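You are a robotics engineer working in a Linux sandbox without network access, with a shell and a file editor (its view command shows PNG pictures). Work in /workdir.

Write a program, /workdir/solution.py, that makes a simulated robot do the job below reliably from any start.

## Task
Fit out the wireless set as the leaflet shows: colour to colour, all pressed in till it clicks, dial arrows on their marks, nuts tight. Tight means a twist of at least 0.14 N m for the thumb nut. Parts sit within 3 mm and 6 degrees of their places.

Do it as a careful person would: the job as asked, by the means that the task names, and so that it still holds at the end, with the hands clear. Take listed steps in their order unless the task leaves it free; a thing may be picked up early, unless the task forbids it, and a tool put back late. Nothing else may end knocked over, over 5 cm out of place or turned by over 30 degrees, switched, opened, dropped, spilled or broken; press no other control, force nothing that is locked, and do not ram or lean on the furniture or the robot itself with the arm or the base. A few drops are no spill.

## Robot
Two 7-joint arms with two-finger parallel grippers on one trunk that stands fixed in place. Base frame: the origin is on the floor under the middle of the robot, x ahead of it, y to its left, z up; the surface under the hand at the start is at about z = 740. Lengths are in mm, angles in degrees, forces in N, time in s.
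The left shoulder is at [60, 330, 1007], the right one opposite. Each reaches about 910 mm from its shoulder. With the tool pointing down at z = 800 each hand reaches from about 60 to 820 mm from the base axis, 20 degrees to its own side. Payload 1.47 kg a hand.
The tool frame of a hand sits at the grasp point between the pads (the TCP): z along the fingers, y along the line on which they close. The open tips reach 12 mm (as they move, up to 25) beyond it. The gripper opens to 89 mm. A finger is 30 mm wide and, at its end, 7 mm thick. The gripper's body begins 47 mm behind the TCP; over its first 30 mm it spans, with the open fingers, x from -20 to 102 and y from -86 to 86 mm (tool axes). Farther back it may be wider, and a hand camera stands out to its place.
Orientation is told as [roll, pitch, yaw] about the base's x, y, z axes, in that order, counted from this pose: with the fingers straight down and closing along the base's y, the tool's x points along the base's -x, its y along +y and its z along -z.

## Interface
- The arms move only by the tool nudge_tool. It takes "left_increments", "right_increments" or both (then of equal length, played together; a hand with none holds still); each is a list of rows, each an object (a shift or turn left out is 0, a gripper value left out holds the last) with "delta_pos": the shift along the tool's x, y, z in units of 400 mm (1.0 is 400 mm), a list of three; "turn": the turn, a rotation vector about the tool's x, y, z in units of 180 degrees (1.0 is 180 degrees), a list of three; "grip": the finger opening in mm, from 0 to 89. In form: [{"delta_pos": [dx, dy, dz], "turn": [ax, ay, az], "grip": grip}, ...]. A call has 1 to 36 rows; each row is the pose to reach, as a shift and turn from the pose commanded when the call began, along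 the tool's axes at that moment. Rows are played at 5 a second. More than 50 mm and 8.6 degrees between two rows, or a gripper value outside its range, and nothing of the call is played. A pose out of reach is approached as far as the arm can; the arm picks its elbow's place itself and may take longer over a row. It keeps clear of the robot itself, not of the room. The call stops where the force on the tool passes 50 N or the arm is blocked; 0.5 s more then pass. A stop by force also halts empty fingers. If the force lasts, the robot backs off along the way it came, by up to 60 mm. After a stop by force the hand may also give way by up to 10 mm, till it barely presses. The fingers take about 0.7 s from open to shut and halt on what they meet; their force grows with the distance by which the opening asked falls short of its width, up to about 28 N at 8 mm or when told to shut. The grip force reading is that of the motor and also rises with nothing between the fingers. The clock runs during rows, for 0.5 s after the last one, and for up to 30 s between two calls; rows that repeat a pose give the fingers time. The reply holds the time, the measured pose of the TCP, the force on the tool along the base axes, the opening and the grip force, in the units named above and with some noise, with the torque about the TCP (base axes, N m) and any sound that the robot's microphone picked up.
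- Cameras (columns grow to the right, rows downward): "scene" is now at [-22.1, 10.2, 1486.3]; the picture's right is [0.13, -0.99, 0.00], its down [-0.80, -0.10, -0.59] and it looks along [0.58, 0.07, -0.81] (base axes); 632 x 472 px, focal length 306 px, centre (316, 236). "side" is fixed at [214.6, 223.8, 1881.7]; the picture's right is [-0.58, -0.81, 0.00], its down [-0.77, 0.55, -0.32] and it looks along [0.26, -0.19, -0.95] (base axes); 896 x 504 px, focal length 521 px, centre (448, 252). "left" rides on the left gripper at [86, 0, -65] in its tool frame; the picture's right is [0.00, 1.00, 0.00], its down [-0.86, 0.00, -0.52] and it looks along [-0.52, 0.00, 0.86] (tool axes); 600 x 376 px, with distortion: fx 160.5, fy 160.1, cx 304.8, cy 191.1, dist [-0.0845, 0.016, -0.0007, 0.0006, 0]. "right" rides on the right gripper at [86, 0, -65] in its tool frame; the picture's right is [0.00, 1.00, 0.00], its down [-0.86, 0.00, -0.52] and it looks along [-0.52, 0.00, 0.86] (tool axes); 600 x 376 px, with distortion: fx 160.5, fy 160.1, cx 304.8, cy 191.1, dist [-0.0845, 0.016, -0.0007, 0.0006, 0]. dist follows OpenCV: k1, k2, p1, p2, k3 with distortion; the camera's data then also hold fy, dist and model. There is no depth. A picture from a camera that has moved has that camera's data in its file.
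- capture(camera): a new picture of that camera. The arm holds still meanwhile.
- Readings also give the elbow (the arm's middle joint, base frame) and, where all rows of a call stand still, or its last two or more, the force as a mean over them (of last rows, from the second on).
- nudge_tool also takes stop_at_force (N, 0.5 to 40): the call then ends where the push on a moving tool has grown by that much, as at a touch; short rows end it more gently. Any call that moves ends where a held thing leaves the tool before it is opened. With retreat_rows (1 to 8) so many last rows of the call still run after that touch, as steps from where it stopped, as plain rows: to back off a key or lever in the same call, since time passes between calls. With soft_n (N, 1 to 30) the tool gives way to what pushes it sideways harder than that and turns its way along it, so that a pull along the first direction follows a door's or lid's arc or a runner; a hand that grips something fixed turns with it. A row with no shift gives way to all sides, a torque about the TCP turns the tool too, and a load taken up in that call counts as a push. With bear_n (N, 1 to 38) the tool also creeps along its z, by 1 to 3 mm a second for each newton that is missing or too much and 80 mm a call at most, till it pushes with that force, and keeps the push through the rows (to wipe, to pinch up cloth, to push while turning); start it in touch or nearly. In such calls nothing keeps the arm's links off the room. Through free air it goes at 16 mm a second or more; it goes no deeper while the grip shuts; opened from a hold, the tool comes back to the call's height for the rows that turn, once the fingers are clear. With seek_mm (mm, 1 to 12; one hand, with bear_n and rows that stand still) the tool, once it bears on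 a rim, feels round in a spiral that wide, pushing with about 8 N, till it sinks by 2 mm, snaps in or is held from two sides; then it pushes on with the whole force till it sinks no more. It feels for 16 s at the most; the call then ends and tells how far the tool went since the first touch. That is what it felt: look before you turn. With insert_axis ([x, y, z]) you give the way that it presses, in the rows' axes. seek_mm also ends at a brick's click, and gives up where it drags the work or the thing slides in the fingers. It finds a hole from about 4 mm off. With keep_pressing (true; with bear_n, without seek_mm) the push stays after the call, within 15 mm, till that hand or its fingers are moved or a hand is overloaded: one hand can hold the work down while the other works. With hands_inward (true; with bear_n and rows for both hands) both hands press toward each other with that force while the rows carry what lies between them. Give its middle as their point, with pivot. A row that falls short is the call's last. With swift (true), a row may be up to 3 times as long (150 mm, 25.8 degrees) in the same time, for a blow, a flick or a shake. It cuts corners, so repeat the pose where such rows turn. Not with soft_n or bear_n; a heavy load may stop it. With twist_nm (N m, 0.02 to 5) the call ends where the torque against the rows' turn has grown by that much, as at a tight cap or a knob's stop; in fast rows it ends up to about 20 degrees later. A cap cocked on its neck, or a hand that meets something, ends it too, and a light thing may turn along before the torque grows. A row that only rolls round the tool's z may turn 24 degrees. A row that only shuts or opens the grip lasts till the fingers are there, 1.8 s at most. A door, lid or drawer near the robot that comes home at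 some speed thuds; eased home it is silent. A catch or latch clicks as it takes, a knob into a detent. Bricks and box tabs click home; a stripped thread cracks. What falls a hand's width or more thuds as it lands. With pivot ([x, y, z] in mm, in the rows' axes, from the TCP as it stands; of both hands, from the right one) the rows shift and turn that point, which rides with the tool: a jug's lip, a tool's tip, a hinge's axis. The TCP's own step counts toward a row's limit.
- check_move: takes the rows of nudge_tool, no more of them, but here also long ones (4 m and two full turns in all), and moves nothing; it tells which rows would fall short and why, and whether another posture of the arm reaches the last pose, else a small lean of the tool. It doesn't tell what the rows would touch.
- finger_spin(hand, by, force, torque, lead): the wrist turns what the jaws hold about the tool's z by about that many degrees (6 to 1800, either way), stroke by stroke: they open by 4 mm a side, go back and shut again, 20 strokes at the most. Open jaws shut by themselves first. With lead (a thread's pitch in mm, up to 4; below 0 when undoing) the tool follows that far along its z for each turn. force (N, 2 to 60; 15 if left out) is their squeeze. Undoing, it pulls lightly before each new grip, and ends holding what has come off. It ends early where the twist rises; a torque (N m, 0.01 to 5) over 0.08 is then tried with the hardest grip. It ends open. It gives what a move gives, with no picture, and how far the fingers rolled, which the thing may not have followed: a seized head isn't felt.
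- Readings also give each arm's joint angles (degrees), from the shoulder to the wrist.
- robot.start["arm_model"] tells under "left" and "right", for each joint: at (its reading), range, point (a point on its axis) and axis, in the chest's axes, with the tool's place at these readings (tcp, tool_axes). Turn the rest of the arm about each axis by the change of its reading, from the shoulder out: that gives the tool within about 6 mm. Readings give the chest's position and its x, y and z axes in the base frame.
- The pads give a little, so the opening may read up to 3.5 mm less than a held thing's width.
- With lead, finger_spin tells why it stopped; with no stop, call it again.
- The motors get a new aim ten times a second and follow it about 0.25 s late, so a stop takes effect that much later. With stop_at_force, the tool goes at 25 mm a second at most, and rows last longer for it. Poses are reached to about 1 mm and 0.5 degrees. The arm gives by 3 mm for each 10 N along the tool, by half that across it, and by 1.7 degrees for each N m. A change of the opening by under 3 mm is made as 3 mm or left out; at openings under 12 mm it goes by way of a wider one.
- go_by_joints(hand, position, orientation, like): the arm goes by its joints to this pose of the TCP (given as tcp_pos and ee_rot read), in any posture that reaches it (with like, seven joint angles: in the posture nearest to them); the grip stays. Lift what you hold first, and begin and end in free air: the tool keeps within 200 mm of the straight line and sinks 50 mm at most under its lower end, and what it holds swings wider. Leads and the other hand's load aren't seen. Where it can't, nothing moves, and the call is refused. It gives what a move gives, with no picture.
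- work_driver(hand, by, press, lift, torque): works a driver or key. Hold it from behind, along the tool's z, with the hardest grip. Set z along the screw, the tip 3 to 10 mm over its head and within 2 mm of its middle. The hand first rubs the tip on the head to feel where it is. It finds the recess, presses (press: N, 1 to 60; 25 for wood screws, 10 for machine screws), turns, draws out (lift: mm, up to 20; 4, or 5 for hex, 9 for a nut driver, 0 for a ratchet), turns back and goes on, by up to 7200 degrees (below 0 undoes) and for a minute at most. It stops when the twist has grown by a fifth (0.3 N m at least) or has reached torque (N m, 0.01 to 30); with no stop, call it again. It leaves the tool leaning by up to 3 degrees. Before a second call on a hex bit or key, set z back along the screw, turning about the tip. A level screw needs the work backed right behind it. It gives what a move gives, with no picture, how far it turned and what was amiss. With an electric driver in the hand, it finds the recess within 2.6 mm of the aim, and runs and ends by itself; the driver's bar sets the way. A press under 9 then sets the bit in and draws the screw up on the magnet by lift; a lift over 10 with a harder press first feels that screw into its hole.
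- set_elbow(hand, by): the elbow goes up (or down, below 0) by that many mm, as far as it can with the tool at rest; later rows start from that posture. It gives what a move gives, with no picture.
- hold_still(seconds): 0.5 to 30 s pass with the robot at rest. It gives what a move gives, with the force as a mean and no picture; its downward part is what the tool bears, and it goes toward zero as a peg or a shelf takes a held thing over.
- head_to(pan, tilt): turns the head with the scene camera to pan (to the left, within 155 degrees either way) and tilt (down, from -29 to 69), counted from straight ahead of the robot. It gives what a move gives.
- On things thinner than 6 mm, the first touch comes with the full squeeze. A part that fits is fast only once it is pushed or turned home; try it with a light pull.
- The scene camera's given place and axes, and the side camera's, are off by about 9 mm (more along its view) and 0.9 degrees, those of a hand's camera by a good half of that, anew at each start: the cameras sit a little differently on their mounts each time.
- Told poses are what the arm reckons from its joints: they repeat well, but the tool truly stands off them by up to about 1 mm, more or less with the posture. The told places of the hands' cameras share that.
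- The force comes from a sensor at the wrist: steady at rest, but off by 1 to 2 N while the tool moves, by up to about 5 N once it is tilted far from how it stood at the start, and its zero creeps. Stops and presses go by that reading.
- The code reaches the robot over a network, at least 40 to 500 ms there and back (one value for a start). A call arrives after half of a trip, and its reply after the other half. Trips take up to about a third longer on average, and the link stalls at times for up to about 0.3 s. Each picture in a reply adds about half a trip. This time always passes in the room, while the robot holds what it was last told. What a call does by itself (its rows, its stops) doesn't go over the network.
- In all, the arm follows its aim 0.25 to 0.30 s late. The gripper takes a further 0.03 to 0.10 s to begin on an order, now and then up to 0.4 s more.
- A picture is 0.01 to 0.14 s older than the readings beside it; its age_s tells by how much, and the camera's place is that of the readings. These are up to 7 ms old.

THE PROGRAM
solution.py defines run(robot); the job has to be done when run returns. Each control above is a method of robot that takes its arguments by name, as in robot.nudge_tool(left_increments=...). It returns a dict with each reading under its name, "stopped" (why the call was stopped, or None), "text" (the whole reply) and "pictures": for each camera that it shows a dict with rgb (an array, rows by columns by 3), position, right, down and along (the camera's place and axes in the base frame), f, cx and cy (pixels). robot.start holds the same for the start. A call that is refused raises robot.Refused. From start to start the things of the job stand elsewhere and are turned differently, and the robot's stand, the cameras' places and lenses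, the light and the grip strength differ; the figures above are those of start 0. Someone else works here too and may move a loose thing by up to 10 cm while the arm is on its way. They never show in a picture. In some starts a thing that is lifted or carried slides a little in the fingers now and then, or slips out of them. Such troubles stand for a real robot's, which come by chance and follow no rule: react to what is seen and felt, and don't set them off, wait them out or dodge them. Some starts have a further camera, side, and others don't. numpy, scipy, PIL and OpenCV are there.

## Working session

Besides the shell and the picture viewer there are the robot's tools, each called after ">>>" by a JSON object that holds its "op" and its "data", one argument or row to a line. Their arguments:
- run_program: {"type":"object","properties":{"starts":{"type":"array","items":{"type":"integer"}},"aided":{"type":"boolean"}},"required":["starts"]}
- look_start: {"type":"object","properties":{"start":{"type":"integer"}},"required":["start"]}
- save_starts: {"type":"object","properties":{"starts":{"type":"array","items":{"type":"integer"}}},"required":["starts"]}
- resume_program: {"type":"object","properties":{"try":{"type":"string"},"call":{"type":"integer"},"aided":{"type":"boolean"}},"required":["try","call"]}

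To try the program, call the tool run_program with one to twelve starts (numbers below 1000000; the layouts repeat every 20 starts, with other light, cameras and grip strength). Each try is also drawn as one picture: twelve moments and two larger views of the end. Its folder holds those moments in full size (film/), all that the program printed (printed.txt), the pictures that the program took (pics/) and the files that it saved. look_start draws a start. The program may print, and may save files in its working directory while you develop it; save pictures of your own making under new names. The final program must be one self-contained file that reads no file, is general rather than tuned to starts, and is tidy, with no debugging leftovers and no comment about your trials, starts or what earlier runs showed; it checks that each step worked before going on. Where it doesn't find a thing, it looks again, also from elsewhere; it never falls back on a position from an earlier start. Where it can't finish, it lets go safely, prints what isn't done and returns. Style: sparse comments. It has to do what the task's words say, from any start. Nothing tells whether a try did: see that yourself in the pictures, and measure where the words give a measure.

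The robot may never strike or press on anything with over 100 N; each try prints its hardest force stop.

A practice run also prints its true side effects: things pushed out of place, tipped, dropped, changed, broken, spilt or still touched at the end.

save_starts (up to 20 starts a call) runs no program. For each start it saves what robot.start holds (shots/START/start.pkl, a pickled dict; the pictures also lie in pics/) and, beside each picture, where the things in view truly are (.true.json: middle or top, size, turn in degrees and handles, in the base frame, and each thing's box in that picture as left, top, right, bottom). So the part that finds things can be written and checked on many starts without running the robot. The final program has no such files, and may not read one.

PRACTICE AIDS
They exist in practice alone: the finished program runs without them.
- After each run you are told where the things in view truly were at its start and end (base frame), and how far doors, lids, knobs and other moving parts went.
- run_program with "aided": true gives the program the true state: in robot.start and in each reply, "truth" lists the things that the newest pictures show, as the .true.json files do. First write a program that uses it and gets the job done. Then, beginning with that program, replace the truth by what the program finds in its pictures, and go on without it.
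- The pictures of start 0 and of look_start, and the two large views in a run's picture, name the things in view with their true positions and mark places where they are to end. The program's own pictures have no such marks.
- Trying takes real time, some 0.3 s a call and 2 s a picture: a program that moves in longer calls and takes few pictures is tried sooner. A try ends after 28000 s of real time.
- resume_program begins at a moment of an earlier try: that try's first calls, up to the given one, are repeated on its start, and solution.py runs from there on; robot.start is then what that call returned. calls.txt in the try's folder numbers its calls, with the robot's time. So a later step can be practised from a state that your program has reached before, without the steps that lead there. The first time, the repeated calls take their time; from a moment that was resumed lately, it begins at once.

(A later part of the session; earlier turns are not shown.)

```bash
cd /workdir && ls && wc -l src/*.py
```

```text
all27.sh
all35.sh
dev
ds
ex1.py
fakeall.sh
lg.sh
lib0.py
lm.sh
mk.sh
pics
runs
runs_old
shots
show.py
solution.py
src
start0
v
   105 src/a_geom.py
    66 src/b_kin.py
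    88 src/c_solid.py
   100 src/d_view.py
   145 src/e_case.py
   137 src/f_shape.py
    97 src/g_fit.py
   149 src/h_room.py
   226 src/i_find.py
   268 src/j_arm.py
   132 src/k_grasp.py
   194 src/l_plan.py
   334 src/m_look.py
   441 src/n_job.py
  2482 total
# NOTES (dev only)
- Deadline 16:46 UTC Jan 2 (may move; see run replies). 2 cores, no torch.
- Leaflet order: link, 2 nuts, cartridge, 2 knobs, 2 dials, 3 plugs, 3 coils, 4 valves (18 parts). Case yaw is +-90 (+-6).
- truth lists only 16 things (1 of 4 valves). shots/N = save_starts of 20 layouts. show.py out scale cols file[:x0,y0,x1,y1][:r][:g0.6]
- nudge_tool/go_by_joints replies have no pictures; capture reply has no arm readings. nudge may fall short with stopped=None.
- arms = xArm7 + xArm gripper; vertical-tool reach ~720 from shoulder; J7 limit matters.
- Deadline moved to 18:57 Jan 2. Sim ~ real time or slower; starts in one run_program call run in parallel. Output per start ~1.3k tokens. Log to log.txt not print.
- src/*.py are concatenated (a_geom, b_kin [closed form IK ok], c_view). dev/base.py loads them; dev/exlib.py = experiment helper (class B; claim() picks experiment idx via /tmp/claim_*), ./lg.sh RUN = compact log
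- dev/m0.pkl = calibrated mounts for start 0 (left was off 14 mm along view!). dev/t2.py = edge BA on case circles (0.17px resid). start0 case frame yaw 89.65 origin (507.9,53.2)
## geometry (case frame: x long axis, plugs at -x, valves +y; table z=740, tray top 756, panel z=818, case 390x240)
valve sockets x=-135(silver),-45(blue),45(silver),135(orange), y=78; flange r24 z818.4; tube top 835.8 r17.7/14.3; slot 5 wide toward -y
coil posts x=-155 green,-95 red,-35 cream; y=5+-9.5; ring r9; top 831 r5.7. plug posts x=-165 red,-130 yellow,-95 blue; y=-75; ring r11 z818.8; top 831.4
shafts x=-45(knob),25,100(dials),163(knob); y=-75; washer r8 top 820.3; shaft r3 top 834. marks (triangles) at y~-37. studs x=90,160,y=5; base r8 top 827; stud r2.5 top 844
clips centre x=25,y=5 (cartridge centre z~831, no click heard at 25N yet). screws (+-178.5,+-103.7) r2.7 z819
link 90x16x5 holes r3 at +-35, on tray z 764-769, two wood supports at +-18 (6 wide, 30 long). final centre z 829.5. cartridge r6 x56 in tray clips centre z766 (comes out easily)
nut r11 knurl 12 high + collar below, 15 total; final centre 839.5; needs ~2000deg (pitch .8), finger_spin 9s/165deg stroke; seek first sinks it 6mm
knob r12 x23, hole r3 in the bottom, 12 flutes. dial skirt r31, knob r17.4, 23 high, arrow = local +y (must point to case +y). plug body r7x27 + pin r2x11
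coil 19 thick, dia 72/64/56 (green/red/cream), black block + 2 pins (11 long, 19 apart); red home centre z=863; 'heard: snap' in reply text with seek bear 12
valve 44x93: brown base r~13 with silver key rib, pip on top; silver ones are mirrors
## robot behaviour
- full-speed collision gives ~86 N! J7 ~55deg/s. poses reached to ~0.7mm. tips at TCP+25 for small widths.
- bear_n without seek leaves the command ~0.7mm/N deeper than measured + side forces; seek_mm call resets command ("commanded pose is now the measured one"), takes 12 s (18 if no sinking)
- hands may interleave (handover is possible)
gripper (tool frame): pad 30 wide x37 long, 7 thick at tip(9 from 10 back); tip(w)=12+sqrt(55^2-(35.5-(89-w)/2)^2)-42; knuckle z -18..-45, y w/2-2..w/2+17; linkage corner z-50,y=w/2+40;
 body z<-47: y+-48, x+-20 widening to +-38 at z-140; camera = 20mm cube centred (91.7,0,-74.4) on a stalk => camera-low tilt up to ~42deg on a table, camera-high ~65
```

```bash
cd /workdir && cat all27.sh fakeall.sh mk.sh lg.sh lm.sh; nproc; free -g
```

```text
export OMP_NUM_THREADS=1
(python dev/t27.py 0 1 2 3 4 5 6 7 8 9 > /tmp/a.txt 2>&1 & python dev/t27.py 10 11 12 13 14 15 16 17 18 19 > /tmp/b.txt 2>&1; wait; cat /tmp/a.txt /tmp/b.txt | tr -d "'")
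export OMP_NUM_THREADS=1
cd /workdir; echo $@ | tr ' ' '\n' | xargs -P2 -I{} sh -c 'python dev/fake.py {} > /tmp/fake{}.out 2>&1'
for n in $@; do echo "$n $(tail -1 /tmp/fake$n/log.txt | cut -d' ' -f3-9) | $(cat /tmp/fake$n.out | tr '\n' ' ' | sed 's/Not done: //g' | cut -c1-300) | $(grep -h "~ \|FAKE" /tmp/fake$n/log.txt | sed 's/^ *//; s/UNREACHED.*//; s/~ //' | cut -c1-34 | sort | uniq -c | tr -s ' ' | tr '\n' ';')"; done
# mk.sh [SUBSETS expr | clean]
cd /workdir; rm -f /tmp/claim_*
cat src/*.py > solution.py
if [ "$1" != clean ]; then (cat dev/trace.py; echo "SUBSETS = ${1:-None}"; cat dev/wrap.py) >> solution.py; fi
python -c "import ast;ast.parse(open('solution.py').read())"; wc -l solution.py
# lg.sh RUN from to [m] : decisions only (with m: moves too)
f=$(ls -d /workdir/runs/*$1 | tail -1)/log.txt
c() { sed -E "s/stopped in row [0-9]+ \((left|right) hand\): //; s/it sank and bears again, or is held from two sides; the com[a-z]*/SANK/; s/the (left|right) tool went since the first touch://; s/the force on the tool changed by as much as was/FORCE/; s/\[ +/[/g; s/([0-9.]) +/\1 /g; s/stop_at_force/saf/; s/'//g; s/ cpu [0-9.]+//; s/ [0-9]+s$//; s/,? ?stops so far: [0-9]+, the hardest at [0-9]+ N//; s/ \[\] ?$//; s/\. / /g; s/\.\]/]/g; s/F \[-?0(\.[0-9])? -?0(\.[0-9])? -?0(\.[0-9])?\] //"; }
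if [ "$4" = m ]; then grep -n "" $f | sed -n "${2},${3}p" | c | cut -c1-${W:-200}; else grep -n "" $f | sed -n "${2},${3}p" | grep -vE "^[0-9]+: *#[0-9]+ (go_by|nudge).*[0-9]   +[0-9]+s$" | grep -vE "> (size_up|follow_case|best_spin|let_go|study_hold|route|find|sweep|close_on|insert|height_in|press_home|recover|survey|fit_hold|inspect|in_the_way|put_aside|review|lay_down|tighten|seek_near)|< (let_go|advance|sweep|inspect|recover|survey|find |fit_hold|study_hold|review)|STRAYED|REFUSED" | c | cut -c1-${W:-200}; fi
W=230 bash /workdir/lg.sh $1 $2 $3 m | grep -v "go_by\|STRAYED\|REFUSED\|> \(size_up\|fit_hold\|best_spin\|route\|let_go\|study\|find\|sweep\|review\|close_on\|inspect\|recover\|height_in\|press_home\|in_the_way\|put_aside\)\|< \(let_go\|study_hold\|find\|sweep\|recover\|review\|close_on\)" | sed "${4:-s/| T-off[^>]*>/>/g}; s/stopped in row [0-9]* ([a-z]* hand)://; s/row [0-9]* ([a-z]*)://; s/it sank and bears again, or is held from two sides/SANK/; s/\[stops so far[^]]*\]//; s/nudge //" | cut -c1-${C:-175}
2
               total        used        free      shared  buff/cache   available
Mem:               3           0           2           0           0           3
Swap:              0           0           0
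```

```bash
cd /workdir && time bash all27.sh 2>&1 | cut -c1-220 | tail -50
```

```text
0 0 10 [-blue plug] low []
1 0 9 [nut e3 a36 t0/46 s0.56, dial e2 a17 t0/16 s0.49, silver valve e3 a2 t83/83 s0.39] low [(silver valve, 0.39)]
2 0 7 [silver valve e2 a3 t83/83 s0.54] low []
3 0 9 [cream coil e3 a170 t90/90 s0.54, silver valve e2 a5 t83/83 s0.55] low []
4 0 11 [knob e92 a35 t34/0 s0.40, silver valve e3 a1 t83/83 s0.38] low [(knob, 0.4), (silver valve, 0.38)]
5 0 7 [silver valve e3 a7 t82/83 s0.57] low []
6 0 6 [knob e2 a7 t0/0 s0.69, silver valve e2 a4 t83/83 s0.57] low []
7 0 8 [yellow plug e2 a2 t89/89 s0.48, green coil e3 a3 t0/0 s0.42, cream coil e688 a18 t20/0 s0.42] low [(yellow plug, 0.48), (blue valve, 0.4)]
8 0 7 [silver valve e2 a5 t83/83 s0.49] low []
9 0 9 [silver valve e2 a4 t83/83 s0.56] low []
10 0 6 [cream coil e644 a63 t25/39 s0.51, silver valve e2 a3 t103/101 s0.60] low []
11 0 7 [knob e2 a83 t90/90 s0.72] low []
12 0 9 [green coil e12 a1 t0/0 s0.30, silver valve e2 a1 t82/83 s0.56] low [(green coil, 0.3), (silver valve, 0.36)]
13 0 6 [silver valve e2 a4 t83/83 s0.54] low []
14 0 11 [nut e1 a84 t46/46 s0.68, silver valve e2 a5 t82/83 s0.50] low []
15 0 11 [] low [(knob, 0.39), (orange valve, 0.4)]
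16 0 10 [link e1 a8 t0/0 s0.72, nut e1 a177 t0/180 s0.73, yellow plug e10 a178 t89/89 s0.58, silver valve e3 a6 t83/83 s0.58] low [(blue valve, 0.4)]
17 0 10 [-yellow plug] low []
18 0 8 [nut e1 a175 t0/180 s0.73, silver valve e3 a6 t83/83 s0.48] low []
19 0 11 [cream coil e637 a39 t21/30 s0.48, silver valve e254 a55 t102/83 s0.54] low [(dial, 0.38), (silver valve, 0.36)]
real	1m46.818s
user	3m15.662s
sys	0m10.952s
```

```bash
cd /workdir && cat src/n_job.py
```

```text
# ---------------------------------------------------------------- handling

def widest(tool, width, world, most=20):
    """The opening, up to so much over this width, that leaves the most room on both sides of each finger."""
    openings = np.minimum(width + np.arange(4, most + 1, 1.0), 89)
    fingers = np.array([finger_spheres(opening) for opening in openings])
    tops = world.frames[:, 2, 3] + dot(np.abs(world.frames[:, 2, :3]), world.halves)
    gaps = clearance(tool, fingers, world[tops > carry(tool, fingers[0, :8, :3])[:, 2].min()])
    return openings[np.minimum(gaps, (openings - width) / 2).argmax()]


def slips(arm):
    """Holds into which the load may have slid or turned between the pads."""
    skin = carry(arm.hold, arm.load.kind.shape.skin[:, :3])
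    off_pads = np.abs(skin - (0, 0, tip_reach(arm.width) - 18)) - (15, 0, 18)
    pivot = pose(pos=skin[np.argsort(np.maximum(off_pads[:, ::2], 0).sum(axis=1) - off_pads[:, 1])[:8]].mean(axis=0))
    slides = pose(pos=np.array([(0, 0, 0), (4, 0, 0), (-4, 0, 0), (0, 0, 4), (0, 0, -4), (0, 0, 9)]))
    holds = np.r_[slides, pivot @ pose(spin(Y, np.outer((-1, 1), (12, 25, 45, 70)).ravel())) @ inverse(pivot)] @ arm.hold
    return np.r_[holds, arm.hold @ pose(spin(X, np.outer((-1, 1), (20, 40)).ravel()))] if arm.load.kind.sort == "coil" else holds


def fit_hold(arm, views):
    """The held part's pose as the views show it, its match, and the match of the pose in which it is taken to be."""
    kind, cover, starts = arm.load.kind, gripper_solids(arm.width).grown(0.5).moved(arm.tool), arm.tool @ slips(arm)
    frames = np.r_[refine(kind.shape, starts[:1], views, (2, 1.5, 1), cover, stiff(0.4, 0.5)),
                   refine(kind.shape, starts, views, (4, 3, 2, 1.5, 1), cover, stiff((2, 0.5, 2), (0.5, 4, 0.5), arm.tool[:3, :3]))]
    scores = match(kind, frames, views, cover)
    return frames[scores.argmax()], scores.max(), scores[0]


def squared(kind, hold, width):
    """The hold that shutting fingers make of one that is askew."""
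    axis, pads = hold[:3, 2 if kind.round else 0], pose(pos=[0, hold[1, 3], tip_reach(width) - 8])
    hold = pads @ pose(align(axis, unit(axis * (1, 0, 1)))) @ inverse(pads) @ hold
    return shifted(hold, -hold[1, 3] * Y)


class Handler(Lookout):
    """Picks parts up, passes them from hand to hand and lays them down."""

    def near_hand(self, arm, part):
        """What the fingers have to keep clear of, the part aside."""
        other = arm.other
        return self.planner.world(part).near(part.frame[:3, 3], 350) + (gripper_solids(other.width).moved(other.tool) if other.load else Solids())

    def close_on(self, part, grip, views=()):
        """Bring the open fingers about the part and shut them; the views are the other hand's, if that holds it."""
        arm, kind = grip.arm, part.kind
        tool, world = part.frame @ grip.frame, self.near_hand(arm, part)
        opening = widest(tool, grip.width, world)
        away = way_out(arm, tool, opening, world + part.solids)
        self.go(arm, shifted(tool, away), tool)
        view, cover = arm.capture(), world.grown(-0.7).near(tool[:3, 3], 200)
        if view.shows(carry(part.frame, kind.shape.hull), cover).mean() > 0.4:
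            frame = refine(kind.shape, part.frame[None], [view, *views], (3, 2, 1.5), cover, stiff(1.0, 1.0) if views else stiff((1.5, 1.5, 0.3), 0.5))
            if not views and part.troubles < 3 and match(kind, frame, [view], cover)[0] < 0.45 * min(part.score, kind.sure):
                raise Trouble(f"the {kind.name} has moved")
            shift = frame[0, :3, 3] - part.frame[:3, 3]
            tool = shifted(tool, shift * min(1, 3 / np.linalg.norm(shift + 1e-6)))
        arm.move(shifted(tool, away), shifted(tool, away / 2), grip=opening, step=12)
        arm.nudge(tool, stop_at_force=7, step=4)
        blocked = np.linalg.norm(arm.tool[:3, 3] - tool[:3, 3]) > 3
        if not blocked:
            arm.grip(0)
        if blocked or not (6 if grip.askew else grip.width - 4.5) < arm.width < grip.width + 3:
            arm.grip(opening)
            arm.move(shifted(tool, away))
            raise Trouble(f"the {kind.name} was not caught")
        arm.load, arm.grasp = part, grip
        arm.hold = squared(kind, inverse(grip.frame), arm.width) if grip.askew else inverse(grip.frame)

    def check_load(self, arm):
        if arm.load and (arm.width < 4 or "left the tool" in (arm.stopped or "")):
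            part, arm.load = arm.load, None
            if not arm.other.load:
                part.fall()
            raise Trouble(f"the {part.kind.name} slipped out")
        if arm.load and not arm.grasp.askew and arm.width < arm.grasp.width - 7:
            arm.grasp.askew = True
            raise Trouble(f"the {arm.load.kind.name} has shifted in the fingers")

    def pick_up(self, part, grip):
        arm = grip.arm
        part.missed.append(part.frame @ grip.frame)
        self.use(arm)
        self.close_on(part, grip)
        part.missed = []
        start = arm.aim
        arm.move(shifted(start, 12 * Z), step=4)
        arm.move(shifted(start, 55 * Z), step=20)
        self.check_load(arm)

    def middle(self):
        return np.array([self.room.near + 130, np.clip(self.room.case[1, 3], 0, 60), 990])

    def show_hold(self, arm):
        """Hold the load out for the other hand's camera, and correct the hold where the pictures plainly call for it."""
        part, kind = arm.load, arm.load.kind
        tools = pose(spin(Z, np.arange(0, 360, 30)) @ arm.tool[:3, :3], self.middle())
        self.go(arm, tools[arm.reach(tools, self.world(arm), arm.q)[0].argmin()])
        self.check_load(arm)
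        views = self.look(part.frame[:3, 3], kind.size, 2, wanted=[0.3 * Z - arm.side * Y], downs=(5, 25, 45), distances=(110, 145, 190))
        self.park(arm.other)
        frame, best, kept = fit_hold(arm, views + [arm.capture()])
        if views and best > max(0.7 * kind.sure, 1.15 * kept):
            arm.hold, part.frame = inverse(arm.tool) @ frame, frame
        if views and best > 0.9 * kind.sure and arm.grasp.askew:
            arm.grasp.askew, arm.grasp.width = False, arm.width + 1

    def study_hold(self, arm):
        """Check how the part sits in the fingers; gives the case's frame as this hand sees it."""
        self.check_load(arm)
        part, kind, views = arm.load, arm.load.kind, [arm.capture()]
        case = self.follow_case(views)[0] if CASE.moved(self.room.case).distance(part.frame[:3, 3]) < 100 else self.room.case
        frame, best, kept = fit_hold(arm, views)
        moved = np.abs(untwist(inverse(part.frame) @ frame))
        if best < 0.4 * kind.sure or (best > 1.2 * kept and (moved[:3].max() > 4.5 or moved[3:].max() > 10)):
            with suppress(Trouble):
                self.show_hold(arm)
            if not arm.load:
                raise Trouble(f"the {kind.name} slipped out")
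        elif kind.name == "dial":
            frame, plainness = best_spin(kind, part.frame, views, self.cover(part), 25)
            arm.hold = inverse(arm.tool) @ frame if plainness > 0.33 else arm.hold
        return case

    def let_go(self, arm):
        part, arm.load = arm.load, None
        world = self.near_hand(arm, part)
        opening = widest(arm.tool, arm.grasp.width, world, 14)
        arm.grip(opening)
        start, away = arm.tool, way_out(arm, arm.tool, opening, world + part.solids, 50)
        arm.nudge(shifted(arm.aim, away / 5), step=5)
        arm.move(shifted(start, away))

    def hand_over(self, giver, grip):
        part, taker, world = giver.load, grip.arm, self.planner.world()
        frames = pose(Rotation.random(1500, 0).as_matrix(), self.middle() + self.planner.dice.uniform(-55, 55, (1500, 3)))
        tools = [frames @ inverse(giver.hold), frames @ grip.frame]
        facing = sum(arm.side * tool[:, 1, 2] + np.maximum(tool[:, 2, 2], 0) for arm, tool in zip((giver, taker), tools))
        facing[np.minimum(*(clearance(tool, BODY, world + TRUNK) for tool in tools)) < 45] = np.inf
        best = np.argsort(facing)[:250]
        first, second = (arm.reach(tool[best], world, arm.q, cling=0.5)[0] for arm, tool in zip((giver, taker), tools))
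        cost = first + second + frames[best, 2, 3] / 100 + facing[best]
        if np.isinf(cost.min()):
            raise Trouble("the hands can't meet")
        self.go(giver, tools[0][best[cost.argmin()]])
        self.study_hold(giver)
        self.close_on(part, grip, [giver.capture()])
        self.let_go(giver)
        self.check_load(taker)
        self.park(giver)

    def over(self, arms, tools, width, height, world):
        """Bring one of the arms to so high above the handiest of these tool poses; gives the arm and that pose's index."""
        path = shifted(tools[:, None], np.outer(np.linspace(0, height, 4), Z))
        gaps = np.minimum(clearance(path, finger_spheres(width), world), clearance(path, BODY, world) / 2).min(axis=1)
        risk = np.where(gaps > -1, np.maximum(5 - gaps, 0) ** 2 / 3 + (angle_between(tools[:, :3, 2], -Z) / 60) ** 2, np.inf)
        costs = risk + [sum(arm.reach(path[:, k], world, arm.q)[0] for k in (0, -1)) / 2 for arm in arms]
        for flat in np.argsort(costs, axis=None)[:min(4, np.isfinite(costs).sum())]:
            arm, pick = arms[flat // len(tools)], flat % len(tools)
            self.check_load(arm)
            with suppress(Trouble):
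                self.use(arm)
                self.go(arm, path[pick, -1], tools[pick])
                return arm, pick
        raise Trouble("there is no room for the hand")

    def hover(self, arm, targets, height):
        """Carry the part to so high above the handiest of these poses and check on it; gives that pose as this hand sees it."""
        case = None
        for _ in range(2):
            tools = targets @ inverse(arm.hold)
            pick = self.over([arm], tools, arm.width + 4, height + 15, self.planner.world())[1]
            arm.move(shifted(tools[pick], height * Z))
            case = self.study_hold(arm) if case is None else case
            if np.abs(untwist(inverse(shifted(targets[pick], height * Z)) @ arm.tool @ arm.hold)).max() < 8:
                break
        return case @ inverse(self.room.case) @ targets[pick]

    def lay_down(self, arm, targets):
        part, height = arm.load, 40 if arm.grasp.askew else 18
        target = self.hover(arm, targets, height)
        tool = target @ inverse(arm.hold)
        arm.move(shifted(tool, height * Z))
        arm.nudge(shifted(tool, 6 * Z), stop_at_force=4, step=4)
        if not arm.stopped:
            arm.touch(12, 3)
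        self.check_load(arm)
        self.let_go(arm)
        part.frame = target
        if arm.grasp.askew:
            part.fall()

    def get_rid_of(self, arm):
        """Lay the load down in the open: as it rests if that can be done, else in any way."""
        part, world = arm.load, self.planner.world()
        rests = [tilt for tilt in part.kind.rests if tilt != 46]
        for tilts, count in ((rests, 2), (rests, 8), ((60, 120), 4), ((30, 150), 4), ((0, 180), 8)):
            places = [rest @ part.kind.grasps.copies for tilt in tilts
                      for rest in self.planner.resting_places(part, tilt, part.frame[:3, 3], world, count)]
            arm.grasp.askew |= tilts is not rests
            with suppress(Trouble):
                if places:
                    self.lay_down(arm, np.concatenate(places))
            if not arm.load:
                return
        for _ in range(3):
            arm.nudge(shifted(arm.aim, -100 * Z), stop_at_force=4, step=4)
            if arm.stopped:
                break
        self.let_go(arm)
        part.fall()

    def recover(self):
        """Put down whatever is held, and look for whatever fell."""
        for arm in self.arms:
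            with suppress(Trouble):
                self.check_load(arm)
            with suppress(Trouble):
                if arm.load and arm.other.load:
                    self.let_go(arm)
                if arm.load:
                    arm.nudge(shifted(arm.aim, 25 * Z), step=6)
                    self.check_load(arm)
                    self.show_hold(arm)
            with suppress(Trouble):
                if arm.load:
                    self.get_rid_of(arm)
        for part in self.parts:
            if part.fell_at is not None:
                place, part.fell_at = part.fell_at, None
                self.seek_near(part, place)


# ---------------------------------------------------------------- the job

class Fitter(Handler):
    """Brings the parts into their seats and makes them fast."""

    def feel_in(self, arm, seat, home, trial):
        """Feel round for the seat with the held part; gives whether it entered."""
        tool = home @ inverse(arm.hold)
        arm.move(shifted(tool, (seat.entry + 3) * Z), step=6)
        arm.bear(12 if seat.snaps else 10, 3 + min(trial, 2))
        self.check_load(arm)
        off = (arm.tool - tool)[:3, 3]
        return -6 < off[2] < seat.snug and np.linalg.norm(off[:2]) < 3.8 + 0.6 * trial

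    def key_in(self, arm, seat, home):
        """Lower the held valve at several places till its base enters, then at several turns till its key does; gives whether both did."""
        def height_at(place, turn, start):
            tool = home @ pose(spin(Z, turn), place) @ inverse(arm.hold)
            arm.move(shifted(arm.tool, (start + (tool - arm.tool)[2, 3]) * Z), shifted(tool, start * Z), step=5)
            arm.touch(start + 5, 5)
            self.check_load(arm)
            return (arm.tool - tool)[2, 3]

        for place in np.r_[[0 * Z], circle(6) * 2.3]:
            heights = [height_at(place, 0, seat.entry + 6)]
            if heights[0] < 11.5:
                for turn in (7, -7, 0, 14, -14, 21, -21):
                    if heights[-1] >= max(seat.snug, max(heights) - 2.3):
                        heights.append(height_at(place, turn, heights[0] + 6))
                return heights[-1] < max(seat.snug, max(heights) - 2.3)
        return False

    def insert(self, arm, seat, targets):
        """Bring the held part into its seat and push; gives whether it clicked."""
        kind, clicks = seat.kind, arm.clicks
        slides = (0, 1.6, -1.6, 0, 0) if kind.name == "cartridge" else (0, 0, 0)
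        for trial, slide in enumerate(slides):
            if trial and not slide:
                self.show_hold(arm)
            if not slide:
                target = self.hover(arm, targets, seat.entry + 12)
            home = target @ pose(pos=slide * Z)
            arm.move(shifted(home @ inverse(arm.hold), (seat.entry + 12) * Z), step=6)
            entered = self.key_in(arm, seat, home) if kind.sort == "valve" else self.feel_in(arm, seat, home, trial)
            if entered and seat.snaps and arm.clicks == clicks:
                sunk = arm.push(42)
                self.check_load(arm)
                entered = kind.sort not in ("cartridge", "valve") or sunk > 7 or trial + 1 == len(slides)
            if entered or arm.clicks > clicks:
                return arm.clicks > clicks
            arm.move(shifted(arm.tool, (seat.entry + 12 + home[2, 3] - arm.load.frame[2, 3]) * Z), step=6)
        raise Trouble(f"the {kind.name} did not go in")

    def stand_over(self, place, width, part, leans=(0,)):
        """Bring the handier hand, pointing down at this opening, above the place; gives the arm and its pose with the tips there."""
        rots = (spin(Z, np.arange(0, 360, 15))[:, None] @ spin(Y, np.array(leans)) @ TOOL_DOWN).reshape(-1, 3, 3)
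        tools = pose(rots, place - tip_reach(width) * rots[:, :, 2])
        arm, pick = self.over(self.arms, tools, width, 50, self.planner.ground(part) + self.room.walls())
        arm.move(arm.aim, shifted(tools[pick], 30 * Z), grip=width, step=5)
        return arm, tools[pick]

    def press_home(self, part):
        """Press on the part's top with shut fingers; gives whether it clicked."""
        top = np.r_[part.frame[:2, 3], carry(part.frame, part.kind.shape.hull)[:, 2].max()]
        try:
            arm, tool = self.stand_over(top, 0, part)
        except Trouble:
            arm, tool = self.stand_over(top, 0, part, (-24, -12, 12, 24))
        clicks = arm.clicks
        arm.move(shifted(tool, 8 * Z))
        arm.touch(18)
        if arm.stopped and arm.clicks == clicks:
            arm.push(44)
        arm.move(shifted(tool, 40 * Z))
        return arm.clicks > clicks

    def tighten(self, part):
        """Spin the nut down its stud; gives whether it came tight."""
        arm, tool = self.stand_over(part.frame[:3, 3] - 3 * Z, 32, part)
        arm.nudge(tool, stop_at_force=8, step=5)
        for _ in range(4):
            arm.call("finger_spin", hand=arm.hand, by=1800, torque=0.2, lead=0.8)
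            if arm.stopped:
                break
        tight, arm.aim = "torque" in (arm.stopped or ""), arm.tool
        arm.move(shifted(arm.aim, 45 * Z))
        return tight

    def height_in(self, part, seat):
        """How far close pictures show the part above its place in the seat; None if it is not in the seat."""
        kind, home = part.kind, self.room.case @ seat.frame
        if kind.round and abs(home[2, 2]) > 0.99:
            home = home @ pose(spin(Z, angle_about(Z, home[:3, 0], part.frame[:3, 0])))
        views = self.look(home[:3, 3], kind.size, 2, without=[part], downs=(35, 52))
        views = [corrected(view, self.follow_case([view])[0], self.room.case) for view in views]
        cover = self.planner.ground(part).grown(-0.7).near(home[:3, 3], 200)
        frames = refine(kind.shape, shifted(home, np.outer(np.arange(0, seat.snug + 3, 2), Z)), views, (3, 2, 1.5), cover, stiff((0.5, 0.5, 2), 1.5))
        scores = match(kind, frames, views, cover)
        part.frame, part.score = frames[scores.argmax()], scores.max()
        off = part.frame[:3, 3] - home[:3, 3]
        return off[2] if part.score > 0.75 * kind.sure and np.linalg.norm(off[:2]) < 2.5 and off[2] < seat.snug + 3 else None

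    def make_fast(self, part, seat):
        """Press or screw a part that stands in its seat home; gives whether it is home."""
        for tries in range(3):
            height = self.height_in(part, seat)
            if height is None or part.kind.name == "link":
                return height is not None
            if part.kind.name == "nut":
                if self.tighten(part) and (self.height_in(part, seat) or 0) < 2.5:
                    return True
            elif tries == 2:
                return height < 1.5 and part.score > part.kind.sure and part.kind.sort != "valve"
            elif self.press_home(part):
                return True
        return False

    def set_arrow(self, part, seat):
        """Turn a seated dial till its arrow is on the mark; gives whether it is."""
        home = self.room.case @ seat.frame
        for tries in range(3):
            views = self.look(home[:3, 3], 25, 2, without=[part], downs=(52, 70))
            part.frame, plainness = best_spin(part.kind, home, views, self.cover(part))
            error = angle_about(Z, part.frame[:3, 0], home[:3, 0])
            if abs(error) < 2.5 + tries or tries == 2 or plainness < 0.3:
                return abs(error) < 5.5 and plainness >= 0.3
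            arm, tool = self.stand_over(home[:3, 3] - 3 * Z, 46, part)
            arm.nudge(tool, stop_at_force=8, step=5)
            arm.grip(0)
            arm.nudge(arm.aim @ pose(spin(Z, -error)), twist_nm=0.6, step=2)
            arm.grip(46)
            arm.move(shifted(arm.tool, 45 * Z))

    def bring(self, part, move):
        arm, seat = move.grips[-1].arm, move.seat
        self.pick_up(part, move.grips[0])
        if len(move.grips) > 1:
            self.hand_over(move.grips[0].arm, move.grips[1])
        if not seat:
            return self.lay_down(arm, move.target @ (part.kind.grasps.copies if abs(move.target[2, 2]) > 0.99 else pose()[None]))
        clicked = self.insert(arm, seat, move.target[None] if part.kind.keyed else move.target @ part.kind.grasps.copies)
        part.seat = seat if clicked else None
        self.let_go(arm)
        if not (clicked or self.make_fast(part, seat)):
            raise Trouble(f"the {part.kind.name} is not fast")
        part.seat, part.frame = seat, self.room.case @ seat.frame

    def advance(self, part, seat):
        """One more move toward filling the seat."""
        views = self.inspect(part)
        move = self.planner.route(part, seat, not part.kind.keyed or self.find_key(part, views))
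        for neighbour in self.planner.in_the_way(part) if move.cost > 14 else ():
            if np.isfinite(self.planner.put_aside(neighbour, part.frame[:3, 3]).cost):
                self.inspect(neighbour)
                part, move = neighbour, self.planner.put_aside(neighbour, part.frame[:3, 3])
                break
        taking = self.planner.takings(part).min() if np.isfinite(move.cost) else np.inf
        cost, grip = self.planner.snatch(part) if taking > 7 else (np.inf, None)
        if cost + 5 < taking:
            self.pick_up(part, grip)
            return self.recover()
        if np.isinf(move.cost):
            raise Trouble(f"the {part.kind.name} can't be taken")
        self.bring(part, move)

    def fill(self, seat):
        """Fill the seat, trying again after each trouble."""
        for _ in range(10):
            part = next((part for part in self.parts if part.seat is seat), None) or self.locate(seat.kind)
            if part is None:
                return
            try:
                if not part.seat:
                    self.advance(part, seat)
                if part.seat:
                    seat.done = part.kind.name != "dial" or self.set_arrow(part, seat)
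                    return
            except Trouble:
                part.troubles += 1
                with suppress(Trouble):
                    self.recover()
                if part.troubles % 3 == 0 and self.sweeps < MOST_SWEEPS:
                    if part.frame is not None and not part.seat and part.score < part.kind.sure:
                        self.lose(part)
                    self.review()

    def fit_out(self, seats):
        self.survey()
        for seat in seats:
            self.fill(seat)
        for seat in seats:
            if not any(part.seat is seat for part in self.parts):
                self.fill(seat)
        for arm in self.arms:
            self.park(arm)


def run(robot):
    seats = leaflet()
    try:
        Fitter(robot).fit_out(seats)
    except Trouble as trouble:
        print("Gave up:", trouble)
    for seat in seats:
        if not seat.done:
            print("Not done:", seat.kind.name)
```

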